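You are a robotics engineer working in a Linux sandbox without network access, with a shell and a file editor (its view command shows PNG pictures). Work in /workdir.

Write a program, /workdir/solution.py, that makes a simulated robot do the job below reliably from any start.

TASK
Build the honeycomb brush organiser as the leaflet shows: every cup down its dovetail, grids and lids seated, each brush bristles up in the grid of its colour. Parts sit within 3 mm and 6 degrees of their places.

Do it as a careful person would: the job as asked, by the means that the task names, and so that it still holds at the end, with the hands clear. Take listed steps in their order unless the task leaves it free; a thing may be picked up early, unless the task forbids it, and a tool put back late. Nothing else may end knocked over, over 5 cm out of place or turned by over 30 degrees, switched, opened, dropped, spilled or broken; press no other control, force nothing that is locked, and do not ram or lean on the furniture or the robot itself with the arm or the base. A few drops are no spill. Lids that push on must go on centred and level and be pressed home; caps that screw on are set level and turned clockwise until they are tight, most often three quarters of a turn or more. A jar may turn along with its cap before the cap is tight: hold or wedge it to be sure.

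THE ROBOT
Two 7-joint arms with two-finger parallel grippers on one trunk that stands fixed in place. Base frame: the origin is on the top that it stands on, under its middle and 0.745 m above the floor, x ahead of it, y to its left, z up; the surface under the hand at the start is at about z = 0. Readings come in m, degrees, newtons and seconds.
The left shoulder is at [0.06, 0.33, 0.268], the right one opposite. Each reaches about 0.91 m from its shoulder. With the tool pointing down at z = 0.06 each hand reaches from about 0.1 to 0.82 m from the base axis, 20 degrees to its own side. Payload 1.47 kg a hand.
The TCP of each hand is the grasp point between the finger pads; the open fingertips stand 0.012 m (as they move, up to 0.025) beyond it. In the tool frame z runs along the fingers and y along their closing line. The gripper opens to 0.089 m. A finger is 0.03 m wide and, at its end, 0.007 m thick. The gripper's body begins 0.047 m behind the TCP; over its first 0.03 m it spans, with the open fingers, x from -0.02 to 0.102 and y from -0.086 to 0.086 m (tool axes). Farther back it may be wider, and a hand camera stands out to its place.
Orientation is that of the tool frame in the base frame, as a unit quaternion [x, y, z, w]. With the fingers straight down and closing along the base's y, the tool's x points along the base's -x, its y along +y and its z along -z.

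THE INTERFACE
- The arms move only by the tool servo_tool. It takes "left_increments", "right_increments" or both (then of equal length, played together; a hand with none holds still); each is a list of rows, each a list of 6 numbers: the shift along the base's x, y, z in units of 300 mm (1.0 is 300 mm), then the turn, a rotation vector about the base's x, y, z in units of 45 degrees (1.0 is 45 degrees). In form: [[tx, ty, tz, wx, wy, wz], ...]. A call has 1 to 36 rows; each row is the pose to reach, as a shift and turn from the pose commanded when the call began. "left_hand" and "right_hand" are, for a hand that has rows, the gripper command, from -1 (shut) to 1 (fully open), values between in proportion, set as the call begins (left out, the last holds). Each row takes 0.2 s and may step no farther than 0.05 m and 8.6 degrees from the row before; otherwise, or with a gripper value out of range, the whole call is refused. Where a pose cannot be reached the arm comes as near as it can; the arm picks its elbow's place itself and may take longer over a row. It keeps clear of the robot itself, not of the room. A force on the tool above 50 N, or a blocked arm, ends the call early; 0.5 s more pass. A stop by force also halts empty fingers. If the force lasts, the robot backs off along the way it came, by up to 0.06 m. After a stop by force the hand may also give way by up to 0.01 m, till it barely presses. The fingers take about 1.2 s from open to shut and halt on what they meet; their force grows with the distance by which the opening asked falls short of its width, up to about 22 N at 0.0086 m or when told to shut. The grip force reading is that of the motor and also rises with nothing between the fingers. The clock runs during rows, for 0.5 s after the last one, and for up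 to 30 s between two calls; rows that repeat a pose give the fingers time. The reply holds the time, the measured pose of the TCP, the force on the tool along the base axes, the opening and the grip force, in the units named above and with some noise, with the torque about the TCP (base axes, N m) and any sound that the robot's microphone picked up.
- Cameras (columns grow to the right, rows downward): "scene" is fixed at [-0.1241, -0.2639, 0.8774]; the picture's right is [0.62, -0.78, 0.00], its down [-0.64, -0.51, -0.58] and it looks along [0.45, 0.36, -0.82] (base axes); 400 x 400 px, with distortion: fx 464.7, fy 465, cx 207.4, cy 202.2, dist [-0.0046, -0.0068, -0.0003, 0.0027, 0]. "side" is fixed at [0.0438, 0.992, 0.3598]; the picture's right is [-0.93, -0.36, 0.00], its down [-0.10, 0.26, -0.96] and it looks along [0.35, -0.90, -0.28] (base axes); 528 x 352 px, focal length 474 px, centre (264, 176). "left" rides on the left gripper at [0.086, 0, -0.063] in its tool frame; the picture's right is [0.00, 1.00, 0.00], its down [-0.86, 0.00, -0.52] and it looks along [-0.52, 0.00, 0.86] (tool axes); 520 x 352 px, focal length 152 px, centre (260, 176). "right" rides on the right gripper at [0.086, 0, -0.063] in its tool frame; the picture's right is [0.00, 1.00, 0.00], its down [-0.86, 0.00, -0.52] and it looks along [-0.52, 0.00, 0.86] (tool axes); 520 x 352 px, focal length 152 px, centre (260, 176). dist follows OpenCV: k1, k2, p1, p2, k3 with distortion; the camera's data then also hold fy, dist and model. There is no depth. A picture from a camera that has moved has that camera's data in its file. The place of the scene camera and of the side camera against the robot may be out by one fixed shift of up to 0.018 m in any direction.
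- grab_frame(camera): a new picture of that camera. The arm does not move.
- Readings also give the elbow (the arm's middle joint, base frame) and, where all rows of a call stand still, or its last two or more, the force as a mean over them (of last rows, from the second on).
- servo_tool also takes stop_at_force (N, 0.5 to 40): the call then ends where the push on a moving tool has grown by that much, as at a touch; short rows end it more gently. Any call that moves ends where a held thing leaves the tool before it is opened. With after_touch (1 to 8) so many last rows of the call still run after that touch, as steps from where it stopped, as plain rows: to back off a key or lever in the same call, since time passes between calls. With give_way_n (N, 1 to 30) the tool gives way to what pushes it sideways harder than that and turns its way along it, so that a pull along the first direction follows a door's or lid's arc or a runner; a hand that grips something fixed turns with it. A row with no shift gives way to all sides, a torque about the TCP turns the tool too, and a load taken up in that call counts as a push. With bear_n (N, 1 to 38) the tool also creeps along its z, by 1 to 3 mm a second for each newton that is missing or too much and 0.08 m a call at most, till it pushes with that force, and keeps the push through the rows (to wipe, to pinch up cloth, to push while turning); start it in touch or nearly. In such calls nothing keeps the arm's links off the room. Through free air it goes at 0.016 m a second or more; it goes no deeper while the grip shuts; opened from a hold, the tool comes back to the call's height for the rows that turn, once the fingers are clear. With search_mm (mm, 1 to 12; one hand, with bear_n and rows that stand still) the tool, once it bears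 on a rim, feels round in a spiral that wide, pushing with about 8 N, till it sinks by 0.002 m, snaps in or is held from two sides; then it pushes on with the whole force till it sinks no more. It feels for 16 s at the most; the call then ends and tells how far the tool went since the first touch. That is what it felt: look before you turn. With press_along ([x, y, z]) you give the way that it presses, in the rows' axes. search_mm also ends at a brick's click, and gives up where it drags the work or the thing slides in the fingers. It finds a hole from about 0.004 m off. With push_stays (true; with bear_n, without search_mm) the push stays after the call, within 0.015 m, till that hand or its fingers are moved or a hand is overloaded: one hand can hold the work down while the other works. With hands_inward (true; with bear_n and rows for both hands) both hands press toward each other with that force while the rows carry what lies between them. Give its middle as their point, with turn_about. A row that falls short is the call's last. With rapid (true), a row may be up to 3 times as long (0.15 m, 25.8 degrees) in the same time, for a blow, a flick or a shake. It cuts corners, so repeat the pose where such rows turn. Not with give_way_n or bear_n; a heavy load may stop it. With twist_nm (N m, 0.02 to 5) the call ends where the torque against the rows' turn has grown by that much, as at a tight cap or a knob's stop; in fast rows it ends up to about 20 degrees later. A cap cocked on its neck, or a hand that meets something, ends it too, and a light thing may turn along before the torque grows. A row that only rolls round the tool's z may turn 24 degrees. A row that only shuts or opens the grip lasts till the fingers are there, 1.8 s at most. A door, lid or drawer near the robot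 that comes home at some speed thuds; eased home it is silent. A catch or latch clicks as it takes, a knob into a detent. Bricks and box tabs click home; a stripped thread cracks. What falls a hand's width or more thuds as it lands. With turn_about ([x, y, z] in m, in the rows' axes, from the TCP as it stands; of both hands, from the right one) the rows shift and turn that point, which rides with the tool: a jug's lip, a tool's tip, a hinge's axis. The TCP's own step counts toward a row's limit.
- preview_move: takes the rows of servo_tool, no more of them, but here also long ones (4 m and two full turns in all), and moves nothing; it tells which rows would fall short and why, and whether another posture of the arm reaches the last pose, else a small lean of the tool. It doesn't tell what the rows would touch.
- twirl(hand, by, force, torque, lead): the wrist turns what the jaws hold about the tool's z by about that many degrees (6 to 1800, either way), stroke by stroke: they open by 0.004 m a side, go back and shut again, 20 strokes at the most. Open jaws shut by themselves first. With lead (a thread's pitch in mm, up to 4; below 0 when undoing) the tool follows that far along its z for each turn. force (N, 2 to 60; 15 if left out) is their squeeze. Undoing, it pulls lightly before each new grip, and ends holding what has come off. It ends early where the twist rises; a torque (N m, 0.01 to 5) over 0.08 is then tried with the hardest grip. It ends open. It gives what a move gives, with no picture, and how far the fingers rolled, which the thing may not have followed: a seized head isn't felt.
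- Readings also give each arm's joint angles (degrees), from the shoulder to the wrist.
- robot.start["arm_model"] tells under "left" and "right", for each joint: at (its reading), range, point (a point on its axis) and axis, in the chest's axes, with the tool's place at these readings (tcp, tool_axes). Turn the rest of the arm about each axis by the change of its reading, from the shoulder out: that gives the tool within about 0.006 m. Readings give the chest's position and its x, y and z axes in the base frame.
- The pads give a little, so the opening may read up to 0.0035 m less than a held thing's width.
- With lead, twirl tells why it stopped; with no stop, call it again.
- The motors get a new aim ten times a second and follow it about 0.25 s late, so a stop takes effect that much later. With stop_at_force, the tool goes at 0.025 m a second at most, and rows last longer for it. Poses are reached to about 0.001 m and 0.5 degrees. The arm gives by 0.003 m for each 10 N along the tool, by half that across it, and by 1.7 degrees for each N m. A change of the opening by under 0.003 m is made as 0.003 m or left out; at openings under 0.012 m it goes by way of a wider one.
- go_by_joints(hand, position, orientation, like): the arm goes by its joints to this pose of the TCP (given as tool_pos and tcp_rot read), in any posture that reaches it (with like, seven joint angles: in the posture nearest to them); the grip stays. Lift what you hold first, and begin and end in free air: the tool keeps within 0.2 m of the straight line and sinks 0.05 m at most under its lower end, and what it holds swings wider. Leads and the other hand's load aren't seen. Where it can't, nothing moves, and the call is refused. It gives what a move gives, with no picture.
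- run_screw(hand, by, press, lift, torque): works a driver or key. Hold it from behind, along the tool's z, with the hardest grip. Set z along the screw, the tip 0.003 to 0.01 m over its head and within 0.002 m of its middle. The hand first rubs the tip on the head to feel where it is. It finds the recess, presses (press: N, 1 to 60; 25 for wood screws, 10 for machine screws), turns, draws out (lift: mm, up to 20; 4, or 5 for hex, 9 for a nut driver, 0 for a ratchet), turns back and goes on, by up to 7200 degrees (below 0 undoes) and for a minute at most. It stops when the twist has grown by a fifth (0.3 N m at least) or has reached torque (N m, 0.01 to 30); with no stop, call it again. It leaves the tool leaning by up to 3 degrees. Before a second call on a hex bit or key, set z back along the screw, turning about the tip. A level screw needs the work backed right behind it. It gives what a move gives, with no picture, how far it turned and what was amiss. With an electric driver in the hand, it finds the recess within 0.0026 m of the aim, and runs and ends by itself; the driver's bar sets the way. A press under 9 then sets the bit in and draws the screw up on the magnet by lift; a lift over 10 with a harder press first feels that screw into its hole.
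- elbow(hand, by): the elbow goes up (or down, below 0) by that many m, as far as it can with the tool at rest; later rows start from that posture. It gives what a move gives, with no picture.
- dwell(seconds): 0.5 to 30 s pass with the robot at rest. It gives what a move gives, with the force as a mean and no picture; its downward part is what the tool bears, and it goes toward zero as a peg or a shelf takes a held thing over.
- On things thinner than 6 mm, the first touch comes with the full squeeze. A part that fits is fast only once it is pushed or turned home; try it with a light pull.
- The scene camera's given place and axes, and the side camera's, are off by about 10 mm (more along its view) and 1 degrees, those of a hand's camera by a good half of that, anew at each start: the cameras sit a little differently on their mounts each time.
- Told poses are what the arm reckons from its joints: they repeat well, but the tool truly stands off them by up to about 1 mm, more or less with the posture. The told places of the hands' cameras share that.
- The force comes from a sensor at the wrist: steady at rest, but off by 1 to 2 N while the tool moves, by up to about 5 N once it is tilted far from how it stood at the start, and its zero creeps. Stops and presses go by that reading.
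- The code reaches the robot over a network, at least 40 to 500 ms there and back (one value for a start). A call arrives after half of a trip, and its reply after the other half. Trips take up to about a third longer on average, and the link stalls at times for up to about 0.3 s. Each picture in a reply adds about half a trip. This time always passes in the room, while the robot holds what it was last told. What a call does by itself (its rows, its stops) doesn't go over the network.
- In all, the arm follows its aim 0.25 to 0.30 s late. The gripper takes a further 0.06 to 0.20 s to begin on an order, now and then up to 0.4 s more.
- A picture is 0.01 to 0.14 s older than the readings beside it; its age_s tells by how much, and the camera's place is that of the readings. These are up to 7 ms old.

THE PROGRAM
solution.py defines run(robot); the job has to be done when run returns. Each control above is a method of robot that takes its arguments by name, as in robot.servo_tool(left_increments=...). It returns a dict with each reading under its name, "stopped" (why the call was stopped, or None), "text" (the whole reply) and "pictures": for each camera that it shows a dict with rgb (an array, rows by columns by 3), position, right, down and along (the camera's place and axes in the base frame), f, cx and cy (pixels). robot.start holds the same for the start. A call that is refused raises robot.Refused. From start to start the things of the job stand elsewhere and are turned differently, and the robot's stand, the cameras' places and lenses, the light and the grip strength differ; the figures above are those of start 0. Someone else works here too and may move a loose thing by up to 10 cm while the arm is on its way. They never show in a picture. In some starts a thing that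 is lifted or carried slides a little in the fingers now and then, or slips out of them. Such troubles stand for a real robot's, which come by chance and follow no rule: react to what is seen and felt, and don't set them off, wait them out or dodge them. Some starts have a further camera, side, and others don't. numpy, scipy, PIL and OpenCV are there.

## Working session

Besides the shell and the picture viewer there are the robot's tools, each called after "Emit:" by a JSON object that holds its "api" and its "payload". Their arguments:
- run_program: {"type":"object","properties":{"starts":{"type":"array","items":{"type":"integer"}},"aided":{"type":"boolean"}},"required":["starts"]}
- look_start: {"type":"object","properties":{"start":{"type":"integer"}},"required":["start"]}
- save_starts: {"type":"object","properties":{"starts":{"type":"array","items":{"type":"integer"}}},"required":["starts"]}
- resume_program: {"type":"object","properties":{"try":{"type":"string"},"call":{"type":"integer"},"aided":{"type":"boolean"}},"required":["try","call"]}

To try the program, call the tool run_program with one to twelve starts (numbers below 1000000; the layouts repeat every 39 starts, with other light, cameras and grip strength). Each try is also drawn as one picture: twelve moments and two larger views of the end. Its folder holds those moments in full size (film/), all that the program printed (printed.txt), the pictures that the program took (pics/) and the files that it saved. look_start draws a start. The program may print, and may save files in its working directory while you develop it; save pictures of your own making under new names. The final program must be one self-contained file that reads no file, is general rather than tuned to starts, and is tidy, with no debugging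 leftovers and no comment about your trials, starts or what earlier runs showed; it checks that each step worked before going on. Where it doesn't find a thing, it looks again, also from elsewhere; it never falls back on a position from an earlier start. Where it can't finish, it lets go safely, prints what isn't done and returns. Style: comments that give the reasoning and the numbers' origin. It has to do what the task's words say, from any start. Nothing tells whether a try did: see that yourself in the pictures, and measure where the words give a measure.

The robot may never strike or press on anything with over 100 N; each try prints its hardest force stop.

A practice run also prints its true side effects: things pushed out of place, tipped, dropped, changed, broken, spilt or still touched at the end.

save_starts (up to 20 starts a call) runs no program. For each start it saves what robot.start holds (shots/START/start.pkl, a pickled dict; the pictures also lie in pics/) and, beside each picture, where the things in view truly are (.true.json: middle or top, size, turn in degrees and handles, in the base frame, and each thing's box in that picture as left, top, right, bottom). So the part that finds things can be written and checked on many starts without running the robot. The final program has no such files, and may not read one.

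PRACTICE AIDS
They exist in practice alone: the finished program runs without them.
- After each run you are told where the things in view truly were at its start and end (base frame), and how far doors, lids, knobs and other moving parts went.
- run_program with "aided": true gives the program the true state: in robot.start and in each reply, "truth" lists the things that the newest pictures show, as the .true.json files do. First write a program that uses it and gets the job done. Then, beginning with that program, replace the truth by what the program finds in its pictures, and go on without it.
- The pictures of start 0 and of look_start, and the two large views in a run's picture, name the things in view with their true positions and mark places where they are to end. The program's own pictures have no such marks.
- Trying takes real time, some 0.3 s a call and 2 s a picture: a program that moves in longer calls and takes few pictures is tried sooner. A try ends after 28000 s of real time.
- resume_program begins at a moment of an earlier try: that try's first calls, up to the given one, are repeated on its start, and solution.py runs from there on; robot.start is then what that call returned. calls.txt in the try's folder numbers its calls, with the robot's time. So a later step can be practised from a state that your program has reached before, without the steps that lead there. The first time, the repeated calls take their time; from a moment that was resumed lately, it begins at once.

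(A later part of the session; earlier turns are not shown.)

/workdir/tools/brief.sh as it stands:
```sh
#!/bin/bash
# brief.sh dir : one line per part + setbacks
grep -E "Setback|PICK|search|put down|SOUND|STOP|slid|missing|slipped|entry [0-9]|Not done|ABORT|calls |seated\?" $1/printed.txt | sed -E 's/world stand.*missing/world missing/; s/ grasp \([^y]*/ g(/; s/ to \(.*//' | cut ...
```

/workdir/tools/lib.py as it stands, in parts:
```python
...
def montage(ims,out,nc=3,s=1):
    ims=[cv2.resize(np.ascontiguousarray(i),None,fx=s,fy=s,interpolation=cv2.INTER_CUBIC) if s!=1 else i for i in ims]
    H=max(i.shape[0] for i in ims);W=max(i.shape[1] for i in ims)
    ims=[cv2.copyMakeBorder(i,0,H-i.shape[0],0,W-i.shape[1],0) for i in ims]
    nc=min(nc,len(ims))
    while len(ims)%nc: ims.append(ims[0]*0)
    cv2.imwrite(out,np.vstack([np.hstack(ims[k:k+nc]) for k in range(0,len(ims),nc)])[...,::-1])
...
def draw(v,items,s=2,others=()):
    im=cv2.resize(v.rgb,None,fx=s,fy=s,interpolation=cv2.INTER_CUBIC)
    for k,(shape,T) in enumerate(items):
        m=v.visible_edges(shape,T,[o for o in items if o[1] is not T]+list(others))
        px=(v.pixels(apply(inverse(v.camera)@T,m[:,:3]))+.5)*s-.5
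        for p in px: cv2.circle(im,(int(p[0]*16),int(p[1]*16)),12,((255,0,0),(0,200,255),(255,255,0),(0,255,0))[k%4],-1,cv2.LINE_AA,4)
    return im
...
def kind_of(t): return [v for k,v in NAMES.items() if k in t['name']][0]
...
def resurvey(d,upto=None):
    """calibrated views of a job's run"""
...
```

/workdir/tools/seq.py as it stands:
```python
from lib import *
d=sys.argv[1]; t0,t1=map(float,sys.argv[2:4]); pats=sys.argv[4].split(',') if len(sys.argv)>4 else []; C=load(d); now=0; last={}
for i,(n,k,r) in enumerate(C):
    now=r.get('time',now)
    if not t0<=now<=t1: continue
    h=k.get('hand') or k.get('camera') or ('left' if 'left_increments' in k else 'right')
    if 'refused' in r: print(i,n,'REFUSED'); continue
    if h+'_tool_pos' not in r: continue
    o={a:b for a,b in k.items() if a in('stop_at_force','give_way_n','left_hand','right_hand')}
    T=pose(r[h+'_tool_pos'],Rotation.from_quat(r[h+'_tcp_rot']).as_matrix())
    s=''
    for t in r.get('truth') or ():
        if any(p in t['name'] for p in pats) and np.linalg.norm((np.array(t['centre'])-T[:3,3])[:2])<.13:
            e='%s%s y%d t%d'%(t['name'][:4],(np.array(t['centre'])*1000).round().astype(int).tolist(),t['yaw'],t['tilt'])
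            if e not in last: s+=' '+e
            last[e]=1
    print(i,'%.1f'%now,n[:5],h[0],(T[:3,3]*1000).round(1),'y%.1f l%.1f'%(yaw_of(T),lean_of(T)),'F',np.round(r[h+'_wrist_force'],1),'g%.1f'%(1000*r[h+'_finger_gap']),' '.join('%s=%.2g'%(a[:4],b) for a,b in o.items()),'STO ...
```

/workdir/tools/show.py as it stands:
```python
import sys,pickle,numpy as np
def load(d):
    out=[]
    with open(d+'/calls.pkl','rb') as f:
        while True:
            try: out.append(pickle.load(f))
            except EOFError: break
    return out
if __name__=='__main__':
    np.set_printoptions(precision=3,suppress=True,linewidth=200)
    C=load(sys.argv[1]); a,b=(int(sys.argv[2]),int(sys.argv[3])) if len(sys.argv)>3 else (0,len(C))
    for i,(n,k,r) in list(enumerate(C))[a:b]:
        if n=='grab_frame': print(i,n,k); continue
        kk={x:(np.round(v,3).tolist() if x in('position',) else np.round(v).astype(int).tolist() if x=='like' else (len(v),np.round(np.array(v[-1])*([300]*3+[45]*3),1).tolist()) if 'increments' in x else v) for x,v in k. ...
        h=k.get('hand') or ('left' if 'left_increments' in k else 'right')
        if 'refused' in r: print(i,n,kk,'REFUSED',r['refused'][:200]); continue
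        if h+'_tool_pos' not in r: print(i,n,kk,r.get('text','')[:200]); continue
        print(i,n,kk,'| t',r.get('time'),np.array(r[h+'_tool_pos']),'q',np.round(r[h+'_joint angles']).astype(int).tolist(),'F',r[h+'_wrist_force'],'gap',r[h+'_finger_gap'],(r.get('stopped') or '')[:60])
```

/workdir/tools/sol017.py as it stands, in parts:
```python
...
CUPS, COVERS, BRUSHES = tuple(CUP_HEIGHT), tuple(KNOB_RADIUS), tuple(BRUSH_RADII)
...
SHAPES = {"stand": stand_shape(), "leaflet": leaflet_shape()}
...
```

```bash
cd /workdir && tools/brief.sh runs/022_start25 150 | grep -v "seated?\|brush slide" | head -70
```

```text
65 world missing ['black brush', 'purple brush']
105 world missing []
123 PICK tall (0.222 0.358 0.007 y-57 t0) left g(y30 t15) cost 0.2 0.6 0.1 
   STOP 75 go_by_joints stopped (left hand): the held thing left the tool; the commanded pose is now the measured one
   SOUND 75 heard: thud
Setback: the left arm was stopped in its swing.
The part has slipped out of the fingers.
148 world missing []
171 PICK tall (0.446 0.363 0.020 y-69 t57) left g(y-90 t60) cost 1.0 0.0 0.1 
196 slid
214 PICK tall (0.204 0.299 0.026 y-69 t89) left g(y-60 t135) cost 3.5 0.6 0.0 
240 put down tall (0.396 0.331 0.026 y15 t90)
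266 PICK tall (0.397 0.332 0.026 y15 t90) left g(y120 t60) cost 3.0 0.0 0.0 
290 put down tall (0.428 0.302 0.000 y-45 t0)
309 PICK tall (0.426 0.302 -0.001 y-44 t1) left g(y30 t0) cost 0.0 0.0 0.8 
   STOP 179 go_by_joints stopped (left hand): the held thing left the tool; the commanded pose is now the measured one
   SOUND 179 heard: thud
Setback: the left arm was stopped in its swing.
The part has slipped out of the fingers.
334 world missing []
375 world missing []
Setback: no grasp fits a tall.
404 world missing []
Setback: no grasp fits a tall.
428 world missing []
Setback: no grasp fits a tall.
452 world missing []
Setback: no grasp fits a tall.
476 world missing []
Setback: no grasp fits a tall.
501 world missing []
Setback: no grasp fits a tall.
517 PICK medium (0.384 0.474 0.007 y167 t0) left g(y-30 t0) cost 0.0 0.0 0.7 
560 PICK medium (0.204 0.533 0.005 y5 t14) left g(y-30 t15) cost 0.2 0.5 0.3 
611 PICK low (0.437 0.573 0.004 y17 t16) left g(y30 t0) cost 0.0 0.0 1.4 
644 PICK low (0.322 0.582 0.006 y-166 t1) left g(y-30 t0) cost 0.3 0.0 0.9 
676 PICK lid (0.228 -0.174 0.007 y40 t0) left g(y-90 t0) cost 0.0 0.0 1.1 
700 slid
716 PICK lid (0.250 -0.075 0.007 y30 t1) left g(y-90 t0) cost 0.0 0.0 1.0 
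736 slid
750 PICK lid (0.214 0.029 0.006 y-152 t17) left g(y90 t0) cost 0.0 0.0 0.6 
778 PICK purple grid (0.317 -0.025 0.007 y30 t1) left g(y-30 t0) cost 0.0 0.2 0.3 
808 PICK lid (0.312 -0.135 0.007 y30 t2) left g(y150 t15) cost 0.5 0.0 0.3 
827 slid
842 PICK purple brush (0.365 -0.111 0.008 y0 t0) left g(y180 t35) cost 0.0 0.0 0.0 
880 PICK purple brush (0.408 -0.066 0.008 y2 t0) left g(y60 t35) cost 0.0 0.0 0.3 
929 PICK purple brush (0.407 -0.156 0.009 y-3 t0) right g(y-90 t32) cost 0.7 0.0 0.3 
Setback: there is no spot to put the purple brush down.
Setback: there is no spot to put the purple brush down.
Setback: there is no spot to put the purple brush down.
Setback: there is no spot to put the purple brush down.
Setback: there is no spot to put the purple brush down.
Setback: there is no spot to put the purple brush down.
Setback: there is no spot to put the purple brush down.
Setback: there is no spot to put the purple brush down.
Setback: there is no spot to put the purple brush down.
Not done: these parts are not in their places: tall, black grid, black brush, black brush, black brush, purple brush.
DEV ABORT
calls 609 sim 984.8 real 1502 cpu 306
```

```bash
cd /workdir && tools/brief.sh runs/022_start4 150 | grep -v "seated?\|brush slide" | head -90
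```

```text
87 world missing []
144 PICK tall (0.225 0.353 -0.000 y89 t0) left g(y30 t60) cost 0.7 0.0 0.2 
204 PICK tall (0.401 0.353 0.025 y-23 t90) left g(y120 t30) cost 2.6 0.0 0.0 
   STOP 100 servo_tool stopped in row 8 (left hand): the held thing left the tool; the commanded pose is now the measured one
Setback: the left hand was stopped on its way.
The part has slipped out of the fingers.
247 world missing []
299 world missing []
Setback: no grasp fits a tall.
345 world missing []
Setback: no grasp fits a tall.
390 world missing []
Setback: no grasp fits a tall.
424 world missing []
Setback: no grasp fits a tall.
454 world missing []
Setback: no grasp fits a tall.
484 world missing []
Setback: no grasp fits a tall.
513 world missing []
Setback: no grasp fits a tall.
543 world missing []
Setback: no grasp fits a tall.
557 PICK medium (0.233 0.470 0.005 y10 t12) left g(y30 t0) cost 0.0 0.6 0.5 F
Setback: the left arm cannot swing there: it found no way there; nothing moved.
570 PICK medium (0.233 0.470 0.005 y10 t12) left g(y30 t0) cost 0.0 0.2 0.5 F
611 PICK medium (0.407 0.521 0.008 y-49 t0) left g(y30 t0) cost 0.0 0.0 0.6 
   STOP 276 go_by_joints stopped (left hand): the held thing left the tool; the commanded pose is now the measured one
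   SOUND 276 heard: thud
Setback: the left arm was stopped in its swing.
The part has slipped out of the fingers.
647 world missing []
684 PICK medium (0.414 0.457 0.035 y-81 t90) left g(y0 t90) cost 3.0 0.0 0.3 
717 put down medium (0.330 0.285 0.025 y-90 t90)
726 slid
745 PICK medium (0.332 0.284 0.025 y-89 t88) left g(y-0 t30) cost 2.3 0.0 0.0 
774 put down medium (0.330 0.323 -0.000 y-90 t0)
798 PICK medium (0.332 0.324 0.001 y-90 t1) left g(y30 t0) cost 0.0 0.2 0.6 
850 PICK low (0.312 0.587 0.008 y151 t0) left g(y-150 t0) cost 0.3 0.6 0.8 F
Setback: the left arm cannot swing there: it found no way there; nothing moved.
900 slid
916 PICK low (0.420 0.601 0.008 y-23 t0) left g(y-30 t0) cost 0.3 0.0 1.6 
946 slid
964 PICK lid (0.250 -0.074 0.008 y30 t1) left g(y-90 t15) cost 0.5 0.0 0.9 
1014 PICK lid (0.157 0.030 -0.000 y31 t1) left g(y-60 t15) cost 0.5 0.0 0.8 
1054 PICK lid (0.250 -0.154 0.007 y30 t0) left g(y-90 t0) cost 0.0 0.0 1.2 
1098 PICK black grid (0.382 0.155 -0.001 y11 t1) left g(y-60 t0) cost 0.0 0.0 1.0 
1137 PICK lid (0.312 -0.134 0.008 y30 t2) left g(y180 t15) cost 0.5 0.0 0.3 
1162 slid
1181 PICK black brush (0.364 -0.066 0.008 y-0 t0) left g(y180 t35) cost 0.0 0.0 0.2 
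1225 PICK black brush (0.365 -0.157 0.009 y0 t0) left g(y180 t35) cost 0.0 0.0 0.1 
1307 world missing []
Setback: no grasp fits a black brush.
1337 world missing []
Setback: no grasp fits a black brush.
1365 world missing []
Setback: no grasp fits a black brush.
Not done: these parts are not in their places: tall, purple grid, black brush, purple brush, purple brush, purple brush.
DEV ABORT
calls 614 sim 1371.5 real 1839 cpu 314
```

```bash
cd /workdir && grep -n "^3[0-9][0-9] " runs/022_start25/printed.txt | cut -c1-330 | head -40; ./py tools/seq.py runs/022_start25 300 336 tall | cut -c1-250
```

```text
129:309 sight tall 0.70 92 like 1.00 d(-1.8 -0.7 -1.6|0.4 -0.0 1.4)
130:309 rail [[0, -30, -30, -30, -17, -30], [-30, -30, -30, -30, -30, -30]]
131:309 PICK tall (0.426 0.302 -0.001 y-44 t1) left grasp (-0.003 -0.002 0.092 y30 t0) cost 0.0 0.0 0.8  to (0.345 0.227 0.012 y-149 t0)
132:309 travel left (0.421 0.302 0.167 y-19 t179) [5, -16, 0, 144, -1, 52, -9] 1
133:312 sight tall 0.55 76 like 1.00 d(-0.1 0.3 0.7|-0.3 -0.1 0.5)
134:312 rail [[0, -30, -30, -30, -20, -30], [-30, -30, -30, -30, -30, -30]]
135:314 sight tall 0.59 81 like 1.00 d(0.1 -0.1 1.0|0.0 0.2 -0.7)
136:314 rail [[0, -30, -30, -30, -25, -30], [-30, -30, -30, -30, -30, -30]]
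137:317 down d(0.4 -0.3 0.4|0.1 0.1 0.1) [-0.3  0.1  0.1]
138:319 grip 0.0513 [-0.3  0.2  0.3]
139:322 travel left (0.346 0.230 0.223 y-156 t180) [19, -33, 0, 148, 0, 65, -100] 1
144:324 travel left (0.382 0.258 0.180 y72 t175) [10, -24, 0, 148, 6, 56, -101] 1
145:326 travel left (0.382 0.258 0.180 y102 t175) [10, -26, 0, 151, 6, 53, -71] 1
146:328 travel left (0.382 0.258 0.180 y-178 t175) [13, -28, 0, 153, -2, 50, 17] 1
147:331 travel left (0.382 0.258 0.180 y-98 t175) [16, -24, 0, 148, -6, 56, 101] 1
148:334 world stand(0.299 0.200 -0.000 y-89 t0); leaflet(0.513 0.194 0.001 y-0 t30); black brush(0.364 -0.066 0.008 y0 t0); black brush(0.365 -0.155 0.008 y-1 t0); purple brush(0.365 -0.111 0.008 y0 t0); purple brush(0.408 -0.066 0.008 y2 t0); medium(0.384 0.474 0.007 y167 t0)[[0, -19, -13, -12, -8, -10], [-30, -30, -30, -30, -3
149:334 travel left (0.429 0.427 0.161 y-54 t165) [-21, -14, 0, 145, 20, 47, 92] 1
150:346 ends (0.483 0.307 0.026 y146 t89) [[0, -16, -23, -11, -1, -3], [-22, -20, -20, -26, -30, -30]]
151:346 travel left (0.509 0.267 0.161 y106 t165) [14, 7, 0, 120, -15, 62, -52] 1
152:351 ends (0.483 0.307 0.026 y26 t89) [[0, -4, -1, -22, -27, -11], [-29, -30, -30, -30, -30, -29]]
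153:351 travel left (0.488 0.353 0.180 y88 t175) [-5, -4, 0, 130, 6, 55, -101] 1
154:354 travel left (0.488 0.353 0.180 y158 t175) [-4, -7, 0, 135, 3, 48, -28] 1
155:356 travel left (0.489 0.353 0.180 y-82 t175) [-1, -4, 0, 130, -6, 55, 101] 1
156:360 more rail [[0, -11, -7, -30, -30, -24], [-30, -30, -30, -30, -30, -30]]
157:360 travel left (0.489 0.353 0.180 y-82 t175) [-1, -4, 0, 130, -6, 55, 101] 1
158:368 travel left (0.488 0.353 0.180 y-112 t175) [-1, -6, 0, 132, -6, 52, 71] 1
159:370 travel left (0.488 0.353 0.180 y168 t175) [-4, -8, 0, 135, 2, 48, -17] 1
160:372 travel left (0.488 0.353 0.180 y88 t175) [-5, -4, 0, 130, 6, 55, -101] 1
161:375 world stand(0.299 0.200 -0.000 y-89 t0); leaflet(0.513 0.194 0.001 y-0 t30); black brush(0.364 -0.066 0.008 y0 t0); black brush(0.365 -0.155 0.008 y-1 t0); purple brush(0.365 -0.111 0.008 y0 t0); purple brush(0.408 -0.066 0.008 y2 t0); medium(0.384 0.474 0.007 y167 t0)[[0, -19, -13, -12, -8, -10], [-30, -30, -30, -30, -3
163:375 travel left (0.525 0.436 0.161 y-114 t165) [-18, 13, 0, 111, 12, 66, 43] 2
164:381 ends (0.483 0.307 0.026 y26 t89) [[0, -14, -9, -30, -30, -27], [-30, -30, -30, -30, -30, -30]]
165:381 travel left (0.514 0.266 0.161 y106 t165) [14, 8, 0, 118, -15, 62, -52] 3
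166:387 ends (0.483 0.307 0.026 y26 t89) [[0, -16, -11, -30, -30, -29], [-30, -30, -30, -30, -30, -30]]
167:387 travel left (0.488 0.353 0.180 y88 t175) [-5, -4, 0, 130, 6, 55, -101] 1
168:397 travel left (0.488 0.353 0.180 y118 t175) [-5, -6, 0, 132, 6, 52, -71] 1
169:399 travel left (0.488 0.353 0.180 y-162 t175) [-3, -8, 0, 135, -2, 48, 17] 1
163 301.1 servo l [428.3 311.6 100. ] y-105.1 l60.2 F [-0.4  0.  -0.8] g59.3    tall[428, 299, 71] y136 t1
164 303.4 servo l [428.6 312.2  75.3] y-105.3 l60.4 F [-0.6 -0.3  0.2] g59.3 stop=3 STOP  tall[428, 300, 46] y136 t1
165 304.7 servo l [428.6 312.2  75.3] y-105.3 l60.4 F [-0.6 -0.2 -0.1] g65.4 left=0.46   tall[428, 300, 46] y136 t0
166 306.8 servo l [442.7 364.6 105.3] y-105.3 l60.4 F [-0.3 -0.1 -0.2] g65.4   
167 308.7 servo l [442.4 364.2 205.4] y-105.3 l60.4 F [-0.3 -0.2 -0.5] g65.4   
169 311.1 go_by l [421.1 301.5 167. ] y-28.1 l0.5 F [-0.1  0.   0. ] g65.4   
170 311.9 servo l [421.4 301.1 167. ] y-43.6 l0.6 F [-0.4  0.   0.2] g65.4 left=0.46  
173 313.6 servo l [420.7 303.1 127.3] y-36.9 l0.4 F [ 0.1 -0.1  0.2] g65.4   
175 315.0 servo l [422.  302.3 128.8] y-36.9 l0.4 F [-0.2 -0.1  0.2] g65.4   
176 317.3 servo l [422.2 302.3  93.2] y36.9 l0.4 F [-0.3  0.1  0.1] g65.4 stop=5  
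177 319.3 servo l [422.2 302.4  93.3] y53.1 l0.3 F [-0.3  0.2  0.3] g51.3 left=-1   tall[428, 299, 46] y136 t0
178 321.6 servo l [421.9 302.3 224.1] y53.1 l0.3 F [-0.4  0.  -0.4] g51.3    tall[428, 300, 177] y136 t0
179 323.6 go_by l [381.6 257.6 225.6] y-0.0 l0.1 F [ 0.  -0.5 -0.1] g27.7  STOP  tall[343, 175, 58] y-29 t0
180 324.5 servo l [381.9 258.  226. ] y-0.0 l0.1 F [ 0.  -0.1 -0.1] g0.0 left=-1  
181 326.2 go_by l [382.  258.3 179. ] y69.6 l5.0 F [ 0.   0.1 -0.3] g0.0   
183 327.9 go_by l [381.9 258.2 180. ] y101.1 l5.0 F [-0.1 -0.1 -0.1] g0.0   
185 330.8 go_by l [381.8 258.1 180.3] y180.0 l5.0 F [ 0.2 -0.4  0.4] g0.0   
187 333.6 go_by l [381.9 257.5 180. ] y-97.6 l4.9 F [-0.1 -0.2 -0.2] g0.0   
```

```bash
cd /workdir && grep -n "^\(8[0-9]\|9[0-9]\|1[0-9][0-9]\|2[0-9][0-9]\) " runs/022_start4/printed.txt | cut -c1-260 | head -70; ./py tools/seq.py runs/022_start4 200 250 tall | cut -c1-250
```

```text
24:80 travel right (0.266 0.154 0.212 y171 t180) [67, 11, 0, 105, 0, 63, -48] 1
25:84 travel right (0.265 0.141 0.210 y15 t155) [73, 1, 0, 124, -30, 46, -102] 1
26:87 calibrated right 5 0.82 (0.201 0.187 0.000 y-68 t0) d(2.4 7.8 5.0|-0.6 0.3 -0.7)
27:87 world stand(0.201 0.187 0.000 y-68 t0); leaflet(0.498 0.227 0.002 y-4 t30); black brush(0.365 -0.157 0.009 y0 t0); black brush(0.364 -0.066 0.008 y-0 t0); purple brush(0.364 -0.111 0.008 y0 t0); purple brush(0.406 -0.067 0.008 y-0 t1); purple brush(0.406
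28:87 travel right (0.205 -0.777 0.300 y-2 t180) [-72, -2, 0, 107, 0, 75, 0] 2
29:125 travel left (0.430 0.396 0.161 y-104 t165) [-17, -7, 0, 136, 15, 60, 51] 1
30:128 ends (0.401 0.353 0.025 y-23 t90) [[0, -15, -30, -26, -4, -4], [-10, -10, -15, -30, -30, -26]]
31:128 travel left (0.449 0.227 0.161 y116 t165) [20, 0, 0, 127, -11, 64, -37] 1
32:132 ends (0.401 0.353 0.025 y-23 t90) [[0, -19, -30, -30, -7, -7], [-22, -23, -26, -30, -30, -30]]
33:132 travel left (0.409 0.308 0.180 y81 t175) [1, -19, 0, 145, 6, 55, -101] 1
34:136 travel left (0.409 0.308 0.180 y151 t175) [3, -24, 0, 149, 3, 50, -28] 1
35:139 travel left (0.409 0.308 0.180 y-89 t175) [6, -19, 0, 145, -6, 55, 101] 1
36:144 more rail [[0, -27, -30, -30, -12, -14], [-27, -29, -30, -30, -30, -30]]
37:144 PICK tall (0.225 0.353 -0.000 y89 t0) left grasp (-0.013 -0.007 0.076 y30 t60) cost 0.7 0.0 0.2  to (0.233 0.229 0.012 y-128 t0)
38:144 travel left (0.259 0.294 0.153 y-61 t120) [37, 2, 0, 140, -21, 96, 165] 2
39:152 sight tall 0.67 72 like 1.00 d(-0.7 -0.2 -0.0|-0.1 0.0 -0.7)
40:152 rail [[0, -11, -20, -23, -21, -11], [-30, -30, -30, -30, -30, -30]]
41:156 sight tall 0.73 77 like 1.00 d(0.2 -0.0 0.3|0.1 -0.2 0.6)
42:156 rail [[0, -11, -20, -25, -21, -12], [-30, -30, -30, -30, -30, -30]]
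43:160 down d(-0.4 -0.2 -0.4|0.0 0.1 -0.2) [ 2.4 -0.1  0. ]
44:163 grip 0.0513 [2.  0.1 4.1]
45:165 travel left (0.235 0.244 0.207 y82 t120) [-33, -36, 0, 165, 41, 98, -143] 2
46:174   free 0.70 > 0.79 69 d(1.3 0.9 -1.2|0.1 0.4 0.2)
47:174 held tall d(0.9 0.8 -0.3|-0.1 0.4 0.0) TRUE(-0.6 0.7 0.6 t0/0.6)
48:174 hub 0.67 4 d(0.1 -0.8 -0.0|-0.0 -0.0 0.0)
49:174 whole 0.67 4 d(0.1 -0.8 -0.0|0.0 -0.0 0.0)
50:178   free 0.83 > 0.84 69 d(1.2 1.0 -1.3|0.1 0.4 0.2)
51:178 held tall d(1.4 0.8 -0.6|0.1 0.5 0.1) TRUE(-0.9 -0.4 0.9 t0/0.1)
52:178 hub 0.81 30 d(-0.2 0.2 0.0|-0.0 -0.0 -0.1)
53:178 whole 0.81 30 d(-0.2 0.2 0.0|-0.0 -0.0 -0.0)
54:183 entry [0. 0. 0.] d(-0.0 -0.3 0.4|0.1 -0.1 -0.4) [ 3.  -2.3  0.1]
55:187 lower 5 d(-0.2 0.8 1.5|0.0 -0.1 -0.6) [ 2.  -1.7  1.7]
56:193 hub 0.79 55 d(-0.1 -0.0 -0.0|-0.0 0.0 -0.2)
57:193 seated? tall 0.77 73 d(0.3 0.2 -0.1|-0.3 0.0 -0.5) home 0.76 d(0.3 0.4 -0.0|-0.0 0.0 -0.3)
58:193 rail after [0, 0, -1, 1, 1, 0] mouth 12
59:193 travel left (0.459 0.383 0.161 y-124 t165) [-13, 0, 0, 127, 11, 64, 37] 2
60:200 ends (0.401 0.353 0.025 y-23 t90) [[0, -30, -30, -30, -13, -15], [-28, -30, -30, -30, -30, -30]]
61:200 travel left (0.449 0.227 0.161 y116 t165) [20, 0, 0, 127, -11, 64, -37] 1
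62:204 ends (0.401 0.353 0.025 y-23 t90) [[0, -30, -30, -30, -15, -17], [-30, -30, -30, -30, -30, -30]]
63:204 PICK tall (0.401 0.353 0.025 y-23 t90) left grasp (-0.004 0.007 0.083 y120 t30) cost 2.6 0.0 0.0  to (0.328 0.312 -0.000 y-45 t0)
64:204 travel left (0.415 0.227 0.152 y-84 t120) [40, 20, 0, 116, -37, 94, 151] 2
65:219 sight tall 0.88 71 like 1.00 d(-0.1 0.1 0.8|0.7 -0.2 -0.1)
66:219 rail [[0, -30, -30, -30, -16, -20], [-30, -30, -30, -30, -30, -30]]
67:223 sight tall 0.73 95 like 1.00 d(-0.0 -0.4 -0.7|-1.1 0.1 0.2)
68:223 rail [[0, -30, -30, -30, -17, -23], [-29, -30, -30, -30, -30, -30]]
69:228 down d(-0.4 -0.2 -0.0|0.2 0.1 -0.1) [1.  0.1 0. ]
70:231 grip 0.0591 [ 0.9 -0.1  1.5]
74:234 travel left (0.410 0.270 0.180 y-70 t175) [12, -17, 0, 142, -5, 57, 125] 1
75:237 travel left (0.410 0.270 0.180 y-125 t175) [12, -20, 0, 146, -6, 52, 71] 1
76:240 travel left (0.410 0.270 0.180 y155 t175) [9, -23, 0, 149, 2, 49, -17] 1
77:243 travel left (0.410 0.270 0.180 y75 t175) [7, -18, 0, 144, 6, 55, -101] 1
78:247 world stand(0.201 0.187 -0.000 y-68 t0); leaflet(0.498 0.227 0.002 y-4 t30); black brush(0.365 -0.157 0.009 y0 t0); black brush(0.364 -0.066 0.008 y-0 t0); purple brush(0.364 -0.111 0.008 y0 t0); purple brush(0.406 -0.067 0.008 y-0 t1); purple brush(0.4
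79:247 travel left (0.502 0.352 0.161 y-112 t165) [-9, 5, 0, 122, 15, 62, 52] 1
80:262 ends (0.472 0.313 0.026 y-152 t90) [[0, -7, -6, -7, -29, -16], [-16, -21, -30, -23, -14, -16]]
81:262 travel left (0.497 0.181 0.161 y108 t165) [24, 10, 0, 115, -12, 66, -42] 2
82:268 ends (0.472 0.313 0.026 y-152 t90) [[0, -7, -5, -6, -29, -18], [-25, -29, -30, -30, -24, -25]]
83:268 travel left (0.468 0.268 0.180 y76 t175) [6, -7, 0, 133, 6, 55, -101] 1
84:271 travel left (0.468 0.267 0.180 y146 t175) [8, -11, 0, 138, 3, 48, -28] 1
85:274 travel left (0.468 0.267 0.180 y-94 t175) [11, -7, 0, 133, -6, 55, 101] 1
86:279 more rail [[0, -9, -7, -8, -30, -27], [-28, -30, -30, -30, -22, -27]]
87:279 travel left (0.468 0.267 0.180 y-94 t175) [11, -7, 0, 133, -6, 55, 101] 1
88:289 travel left (0.468 0.267 0.180 y-124 t175) [11, -9, 0, 135, -6, 52, 71] 1
89:292 travel left (0.468 0.267 0.180 y156 t175) [8, -11, 0, 138, 2, 48, -17] 1
90:296 travel left (0.468 0.268 0.180 y76 t175) [6, -7, 0, 133, 6, 55, -101] 1
91:299 world stand(0.201 0.187 -0.000 y-68 t0); leaflet(0.498 0.227 0.002 y-4 t30); black brush(0.365 -0.157 0.009 y0 t0); black brush(0.364 -0.066 0.008 y-0 t0); purple brush(0.364 -0.111 0.008 y0 t0); purple brush(0.406 -0.067 0.008 y-0 t1); purple brush(0.4
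93:299 travel left (0.502 0.352 0.161 y-112 t165) [-9, 5, 0, 122, 15, 62, 52] 2
86 200.4 go_by l [459.3 383.3 161.5] y-124.9 l15.2 F [ 0.8 -0.7  0.2] g57.3    tall[409, 308, 24] y-173 t90
88 203.9 go_by l [448.9 226.2 160.7] y115.5 l15.1 F [ 0.5  0.  -0.6] g57.3   
90 214.7 go_by l [436.3 218.6 220.7] y-9.9 l29.7 F [ 0.3  0.2 -0.3] g57.3   
91 217.7 go_by l [415.  227.1 152.3] y-84.3 l59.7 F [ 0.7  0.1 -0.2] g57.3   
92 219.3 servo l [415.  227.  152.3] y-84.1 l59.6 F [ 1.   0.1 -0.1] g73.2 left=0.64  
95 222.8 servo l [415.2 226.6  57.5] y-84.1 l60.6 F [1.1 0.3 0.2] g73.2   
97 225.0 servo l [414.6 226.7  59.6] y-83.8 l59.6 F [ 1.  -0.1  0.1] g73.2   
98 228.2 servo l [409.9 270.3  33.7] y-83.8 l59.6 F [1.  0.1 0. ] g73.2 stop=5  
99 230.6 servo l [409.8 270.3  33.9] y-84.3 l59.5 F [ 0.9 -0.1  1.5] g59.1 left=-1   tall[408, 309, 24] y-174 t90
100 233.2 servo l [410.1 270.1 164.1] y-83.5 l59.4 F [ 1.   0.1 -0.4] g25.2  STOP  tall[468, 268, 24] y-2 t90
101 234.5 servo l [410.1 270.1 164.1] y-83.3 l59.6 F [ 1.2 -0.2 -0.3] g0.0 left=-1  
102 236.6 go_by l [410.2 270.3 179.7] y-66.7 l5.2 F [ 0.1  0.  -0.1] g0.0   
104 239.6 go_by l [409.7 269.8 179.8] y-126.9 l4.9 F [ 0.2 -0.1 -0.2] g0.0   
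106 243.4 go_by l [409.7 270.  179.9] y158.4 l4.9 F [ 0.3 -0.5 -0.3] g0.0   
108 247.0 go_by l [410.  270.3 179.3] y70.4 l4.8 F [ 0.4 -0.3  0.2] g0.0   
```

```bash
cd /workdir && cat > /tmp/t10.py <<'EOF'
from lib import *
ims=[]
for d,ts in (('runs/022_start25',(351,356)),('runs/022_start4',(268,274))):
    C,A,V,stand=resurvey(d)
    for t in ts:
        v=min(V,key=lambda v:abs(v.t-t)); s=C[v.n][2]['snap']
        ims.append(draw(v,[(SHAPES[k],p) for k,p,b in s['things'] if k in ('tall','leaflet')],2)[:560,120:920])
montage(ims,'v/a.png',2)
EOF
./py /tmp/t10.py
```

```text
(no output)
```

View /workdir/v/a.png

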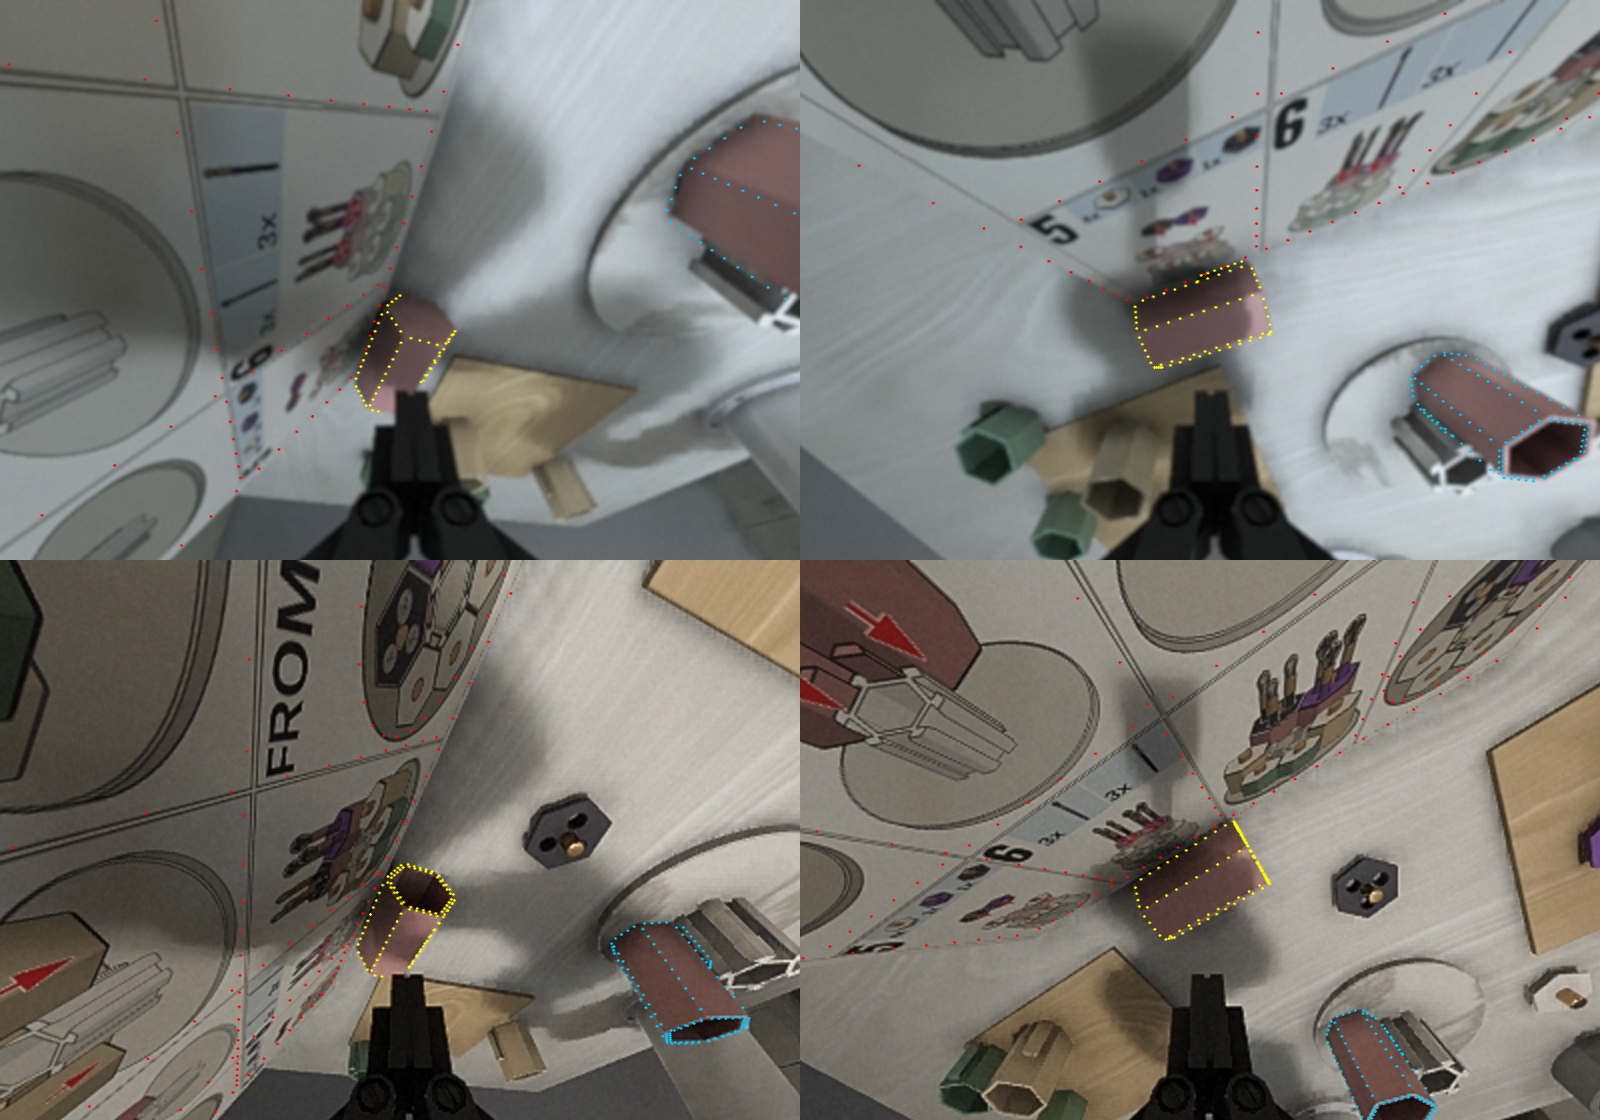

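```bash
cd /workdir && for d in runs/02[0-2]_start*; do [ -f $d/printed.txt ] && echo "$d drops: $(grep -B12 'slipped out' $d/printed.txt | grep -c 'slipped out') $(awk '/PICK/{k=$3} /slipped out/{printf "%s ",k}' $d/printed.txt) slid: $(awk '/PICK/{k=$3} / slid$/{printf "%s ",k}' $d/printed.txt) setbacks $(grep -c Setback $d/printed.txt)"; done; grep -A200 "PICK black brush\|PICK purple brush" runs/022_start32/printed.txt | grep "PICK\|held\|slide\|entry\|lower\|seated" | head -90 | cut -c1-150
```

```text
runs/020_start0 drops: 0  slid: lid lid  setbacks 0
runs/020_start11 drops: 0  slid:  setbacks 15
runs/020_start2 drops: 1 lid  slid: lid  setbacks 2
runs/020_start4 drops: 0  slid:  setbacks 3
runs/020_start5 drops: 0  slid: purple lid lid  setbacks 15
runs/020_start9 drops: 1 low  slid: low lid lid purple low  setbacks 2
runs/021_start11 drops: 0  slid: lid  setbacks 0
runs/021_start14 drops: 0  slid:  setbacks 0
runs/021_start22 drops: 1 low  slid: lid  setbacks 8
runs/021_start25 drops: 2 tall low  slid: tall low low  setbacks 17
runs/021_start36 drops: 0  slid: lid  setbacks 0
runs/021_start4 drops: 1 medium  slid: low lid lid  setbacks 9
runs/021_start5 drops: 0  slid: purple black lid lid lid  setbacks 0
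runs/021_start9 drops: 1 low  slid: low lid  setbacks 15
runs/022_start16 drops: 2 low black  slid: medium  setbacks 4
runs/022_start21 drops: 0  slid: lid lid lid  setbacks 2
runs/022_start22 drops: 0  slid: medium lid lid  setbacks 1
runs/022_start25 drops: 2 tall tall  slid: tall lid lid lid  setbacks 17
runs/022_start32 drops: 1 medium  slid: black purple lid lid lid lid  setbacks 1
runs/022_start33 drops: 0  slid:  setbacks 0
runs/022_start4 drops: 2 tall medium  slid: medium low low lid  setbacks 15
runs/022_start9 drops: 0  slid: tall tall medium  setbacks 3
652 PICK black brush (0.356 -0.063 0.008 y1 t1) left grasp (-0.019 0.000 0.130 y180 t35) cost 0.0 0.0 0.1  to (0.455 0.229 0.015 y77 t0)
675   brush slide -0.1 tip None
675 held black brush d(-0.0 0.6 -0.0|0.1 -0.0 -0.1) TRUE(3.0 -0.1 0.3 t2/0.1)
677   brush slide -0.1 tip -0.5
677 held black brush d(0.3 0.2 -0.3|0.5 0.2 -0.3) TRUE(2.1 0.5 0.1 t2/0.6)
679   brush slide 0.4 tip None
679 held black brush d(0.3 0.4 -0.2|0.4 0.2 -0.3) TRUE(2.6 -0.6 0.4 t2/0.1)
683 entry [ 0. -0.  0.] d(-0.3 -0.0 0.5|0.1 -0.4 -0.2) [ 0.5 -0.5  0.2]
686 lower (3, 0.008) d(-0.1 -0.2 83.1|0.2 -0.4 -0.1) [ 0.6 -0.7  0.3]
690 lower (5,) d(-0.4 0.8 2.6|0.2 -0.4 -0.1) [ 0.4 -0.3  0.5]
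691 lower (2.5, 0.005) d(-0.4 -0.0 1.6|0.2 -0.4 -0.1) [0.3 0.  0.8]
696 seated? black brush 0.58 25 d(0.6 -0.0 -0.9|-0.4 1.8 -0.1) home 0.53 d(2.0 -0.3 -0.0|0.3 0.4 0.0)
696 PICK purple brush (0.360 -0.108 0.009 y0 t0) left grasp (-0.020 0.000 0.138 y180 t32) cost 0.7 0.0 0.5  to (0.458 0.198 0.015 y17 t0)
714   brush slide 0.9 tip -1.3
714 held purple brush d(0.9 1.2 -0.6|-0.1 0.5 0.1) TRUE(0.5 0.2 1.5 t0/0.8)
717   brush slide 0.9 tip None
717 held purple brush d(0.9 1.1 -0.6|-0.0 0.5 0.0) TRUE(0.4 0.1 1.8 t0/0.2)
719   brush slide 0.9 tip None
719 held purple brush d(0.9 1.0 -0.6|0.2 0.5 -0.1) TRUE(0.8 0.4 1.4 t0/0.3)
722 entry [-0. -0.  0.] d(0.0 -0.1 -0.1|-0.4 -0.0 -0.2) [ 0.8 -0.4 -0.8]
724 lower (3, 0.008) d(0.1 -0.3 82.4|-0.4 0.1 -0.2) [ 1.  -0.8 -0.8]
728 lower (5,) d(-0.4 -0.0 2.5|-0.4 0.1 -0.3) [ 0.9 -0.7 -0.8]
730 lower (2.5, 0.005) d(0.3 -0.3 1.5|-0.4 0.1 -0.2) [ 1.1 -0.8 -0.1]
734 seated? purple brush 0.73 25 d(0.5 -0.6 1.5|-0.2 1.2 0.4) home 0.71 d(2.3 -0.0 0.0|0.0 0.4 -0.0)
734 PICK purple brush (0.400 -0.060 0.007 y0 t0) left grasp (-0.018 -0.005 0.130 y-165 t35) cost 0.0 0.2 0.0  to (0.456 0.175 0.015 y77 t0)
749   brush slide 0.2 tip -1.8
749 held purple brush d(1.4 1.5 -1.0|-0.2 0.8 0.2) TRUE(1.7 0.9 0.7 t1/0.6)
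751   brush slide 0.4 tip None
751 held purple brush d(1.4 1.1 -1.0|0.1 0.8 -0.1) TRUE(1.4 0.4 0.3 t1/0.7)
753 entry [ 0. -0.  0.] d(0.2 -0.1 -0.1|0.0 0.2 0.4) [ 0.5 -0.6  0.5]
755 lower (3, 0.008) d(0.4 -0.2 82.6|-0.0 0.2 0.5) [ 0.5 -0.5  0.5]
759 lower (5,) d(-0.0 0.2 2.5|0.1 0.2 0.5) [0.4 0.6 0.9]
761 lower (2.5, 0.005) d(0.4 0.1 1.5|0.0 0.3 0.5) [-0.1  0.4  1.3]
765 seated? purple brush 0.64 25 d(0.1 -0.5 -0.6|0.4 2.0 0.5) home 0.53 d(0.7 -2.1 -0.0|0.2 0.3 -0.0)
765 PICK black brush (0.403 -0.103 0.008 y-1 t1) left grasp (0.009 0.016 0.130 y60 t35) cost 0.0 0.0 0.0  to (0.454 0.251 0.015 y33 t0)
784   brush slide 0.7 tip 2.7
784 held black brush d(-2.3 2.4 1.6|-0.6 -1.3 0.4) TRUE(-0.0 -0.0 0.7 t1/1.2)
786   brush slide 0.5 tip None
786 held black brush d(-2.3 1.8 1.6|-0.1 -1.3 0.1) TRUE(0.3 -0.1 0.7 t1/1.2)
787   brush slide 0.5 tip -0.5
787 held black brush d(-1.9 1.6 1.3|0.1 -1.1 -0.0) TRUE(-0.2 -0.5 -0.1 t1/1.0)
790   brush slide 0.3 tip None
790 held black brush d(-1.9 1.5 1.3|0.2 -1.1 -0.1) TRUE(-0.2 -0.4 0.5 t1/0.4)
794 entry [-0.  0.  0.] d(-0.7 -0.3 0.2|-0.3 -0.0 0.3) [ 0.   0.  -0.9]
797 lower (3, 0.008) d(-0.4 -0.4 82.7|-0.3 0.0 0.3) [-0.5  0.1 -0.8]
801 lower (5,) d(-0.4 -0.2 3.1|-0.3 -0.0 0.3) [-0.2  0.  -0.8]
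803 lower (2.5, 0.005) d(0.1 -0.0 0.8|-0.3 -0.0 0.3) [-0.4  0.  -0.4]
807 seated? black brush 0.52 27 d(-0.7 -0.2 -0.2|-0.4 -0.9 0.3) home 0.51 d(-1.8 0.1 -0.0|-0.1 0.1 -0.0)
807 PICK purple brush (0.406 -0.150 0.008 y0 t0) left grasp (0.009 0.016 0.130 y60 t35) cost 0.0 0.0 0.4  to (0.437 0.187 0.015 y122 t0)
830   brush slide -0.8 tip None
830 held purple brush d(-0.0 1.0 0.0|-0.0 -0.0 0.0) TRUE(2.0 -0.2 2.2 t1/0.2)
832   brush slide -0.3 tip None
832 held purple brush d(-0.0 0.9 -0.0|0.2 -0.0 -0.1) TRUE(1.8 0.2 1.8 t1/0.2)
833   brush slide -0.3 tip None
833 held purple brush d(-0.0 0.8 -0.0|0.2 -0.0 -0.2) TRUE(2.1 0.6 1.8 t1/0.3)
834   brush slide -0.5 tip None
834 held purple brush d(-0.0 0.8 -0.0|0.3 -0.0 -0.2) TRUE(2.7 0.3 1.2 t1/0.4)
836   brush slide -0.5 tip -1.3
836 held purple brush d(1.0 0.9 -0.7|0.2 0.6 -0.1) TRUE(2.1 0.5 2.0 t1/1.0)
840   brush slide -0.8 tip None
840 held purple brush d(1.0 1.7 -0.7|-0.1 0.6 0.1) TRUE(1.2 -0.2 2.2 t1/0.6)
841 entry [-0. -0.  0.] d(-0.1 -0.2 0.1|-0.2 -0.1 0.1) [ 0.6 -0.7 -1.1]
843 lower (3, 0.008) d(0.1 -0.1 83.0|-0.2 -0.1 0.1) [ 0.7 -0.7 -1.1]
847 lower (5,) d(0.1 0.2 2.7|-0.3 -0.0 0.1) [ 0.8 -0.4  0. ]
848 lower (2.5, 0.005) d(0.3 0.1 2.7|-0.3 -0.0 0.1) [ 1.1 -0.3 -0.3]
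853 seated? purple brush 0.58 26 d(-0.3 -0.3 1.3|1.4 0.8 -0.2) home 0.52 d(0.4 -0.6 0.0|0.6 0.2 -0.0)
853 PICK black brush (0.362 -0.152 0.008 y-1 t1) left grasp (-0.016 0.009 0.130 y150 t35) cost 0.0 0.0 0.7  to (0.435 0.237 0.015 y32 t0)
870   brush slide 0.2 tip -0.8
870 held black brush d(0.5 0.9 -0.4|-0.1 0.3 0.0) TRUE(2.3 0.3 1.0 t1/0.5)
872   brush slide 0.4 tip None
872 held black brush d(0.5 1.6 -0.4|-0.1 0.3 0.1) TRUE(2.0 -0.3 0.2 t1/0.2)
876 entry [-0. -0.  0.] d(-0.5 -0.1 -1.0|-0.0 -0.2 0.4) [ 0.8 -0.4 -1.1]
879 lower (3, 0.008) d(-0.3 -0.5 82.8|-0.0 -0.2 0.4) [ 0.6 -0.2 -0.9]
883 lower (5,) d(-0.4 -0.4 2.5|-0.0 -0.2 0.4) [ 1.  -0.5 -0.9]
884 lower (2.5, 0.005) d(0.1 -0.3 1.7|-0.1 -0.2 0.2) [ 1.  -0.4 -0.5]
889 seated? black brush 0.49 26 d(1.0 -1.4 1.5|-1.7 -0.6 -0.5) home 0.49 d(0.2 0.1 0.0|-0.2 0.1 0.0)
906 seated? purple brush 0.57 120 d(0.2 -2.1 1.3|-0.4 0.1 -0.0) home 0.54 d(0.1 -1.0 0.0|0.6 -0.0 0.0)
906 seated? purple brush 0.46 104 d(2.5 0.2 1.9|-0.7 0.3 0.6) home 0.47 d(-0.1 -0.4 0.0|0.4 0.2 -0.0)
906 seated? purple brush 0.61 112 d(1.7 -1.9 2.0|3.7 0.3 0.7) home 0.42 d(1.7 0.2 -0.0|-0.2 0.0 -0.0)
906 seated? black brush 0.45 102 d(1.2 -0.8 0.5|-0.1 0.6 -0.0) home 0.50 d(2.0 -0.4 0.0|1.0 0.5 -0.0)
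906 seated? black brush 0.49 86 d(0.6 -1.8 -0.2|1.0 -0.2 -0.0) home 0.52 d(-0.4 -0.0 -0.0|0.3 -0.4 -0.0)
906 seated? black brush 0.45 118 d(2.1 -0.9 0.2|1.6 2.5 0.6) home 0.48 d(2.1 -0.6 -0.0|0.1 0.6 0.0)
906 seated? purple grid 0.60 270 d(0.7 -0.6 -1.2|1.0 0.7 0.4) home 0.55 d(0.4 -0.5 -0.0|0.0 -0.0 -0.2)
906 seated? black grid 0.54 276 d(-0.9 0.3 -0.7|-3.3 -0.6 3.4) home 0.50 d(-0.3 -0.4 -0.0|-0.0 -0.0 1.2)
906 seated? lid 0.62 246 d(0.6 0.5 -1.3|-0.1 0.8 0.5) home 0.58 d(0.6 0.4 -0.0|-0.0 -0.0 0.5)
906 seated? lid 0.59 243 d(0.3 0.7 -0.4|1.5 -0.2 2.5) home 0.57 d(0.4 0.7 -0.0|0.0 -0.0 1.2)
906 seated? lid 0.65 233 d(-0.9 -0.8 -1.7|2.1 -0.0 0.6) home 0.62 d(-0.5 -0.4 -0.0|-0.0 0.0 0.5)
906 seated? lid 0.62 229 d(0.5 0.8 -1.9|-1.5 -0.1 0.4) home 0.58 d(0.7 0.9 -0.0|0.0 -0.0 0.3)
906 seated? low 0.65 66 d(1.4 -0.1 -2.3|-0.3 0.7 0.7) home 0.68 d(0.8 -1.5 0.0|-0.0 0.0 0.7)
906 seated? low 0.68 93 d(-0.0 0.4 0.9|-1.2 0.4 -0.8) home 0.66 d(0.5 1.2 0.0|0.0 0.0 -0.1)
```

```bash
cd /workdir && cat > tools/tilts.py <<'EOF'
from lib import *
# true tilt of built brushes over time
for d in sys.argv[1:]:
    C=load(d); last=None; print(d)
    for i,(n,k,r) in enumerate(C):
        tr=r.get('truth')
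        if not tr: continue
        st=[t for t in tr if 'stand' in t['name']]
        b=sorted([(round(t['centre'][0]*1000),round(t['centre'][1]*1000),round(t['centre'][2]*1000),t['tilt']) for t in tr if kind_of(t) in BRUSHES and t['centre'][1]>.03 and t['centre'][2]<.11],key=lambda b:(b[0]//8,b[1]))
        if b and b!=last: print('  %d %.0f %s'%(i,r.get('time',0),n[:5]),' '.join('(%d %d %d t%d)'%x for x in b)); last=b
EOF
./py tools/tilts.py runs/022_start32 | cut -c1-170
```

```text
runs/022_start32
  446 690 servo (456 227 97 t4)
  447 691 servo (456 227 96 t4)
  448 693 servo (455 229 96 t6)
  471 728 servo (455 229 96 t6) (456 198 97 t0)
  472 730 servo (455 229 96 t6) (456 197 96 t0)
  493 759 servo (455 229 96 t6) (458 174 97 t3) (457 197 96 t0)
  494 761 servo (455 229 96 t6) (458 174 96 t3) (457 196 96 t1)
  495 762 servo (455 229 96 t6) (458 175 96 t5) (457 197 96 t1)
  523 801 servo (454 229 96 t6) (452 251 98 t0) (458 175 96 t5) (456 197 96 t0)
  524 803 servo (454 229 96 t6) (452 251 96 t0) (458 175 96 t5) (456 197 96 t0)
  525 804 servo (454 229 96 t6) (453 251 96 t0) (458 175 96 t5) (456 197 96 t0)
  558 847 servo (436 185 96 t2) (455 197 96 t1) (454 229 96 t6) (453 251 96 t0) (456 174 96 t5)
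  559 848 servo (436 185 96 t1) (454 229 96 t6) (453 251 96 t0) (456 175 96 t5) (456 197 96 t0)
  560 850 servo (437 185 96 t1) (454 229 96 t6) (453 251 96 t0) (457 175 96 t5) (456 197 96 t0)
  582 883 servo (437 185 96 t1) (432 237 97 t2) (453 228 96 t6) (451 251 96 t1) (457 175 96 t5) (456 197 96 t0)
  583 884 servo (437 185 96 t1) (432 237 96 t1) (453 228 96 t6) (451 251 96 t1) (457 175 96 t5) (456 197 96 t0)
  584 886 servo (437 185 96 t1) (434 238 96 t0) (455 229 96 t6) (452 251 96 t0) (457 175 96 t5) (456 197 96 t0)
```

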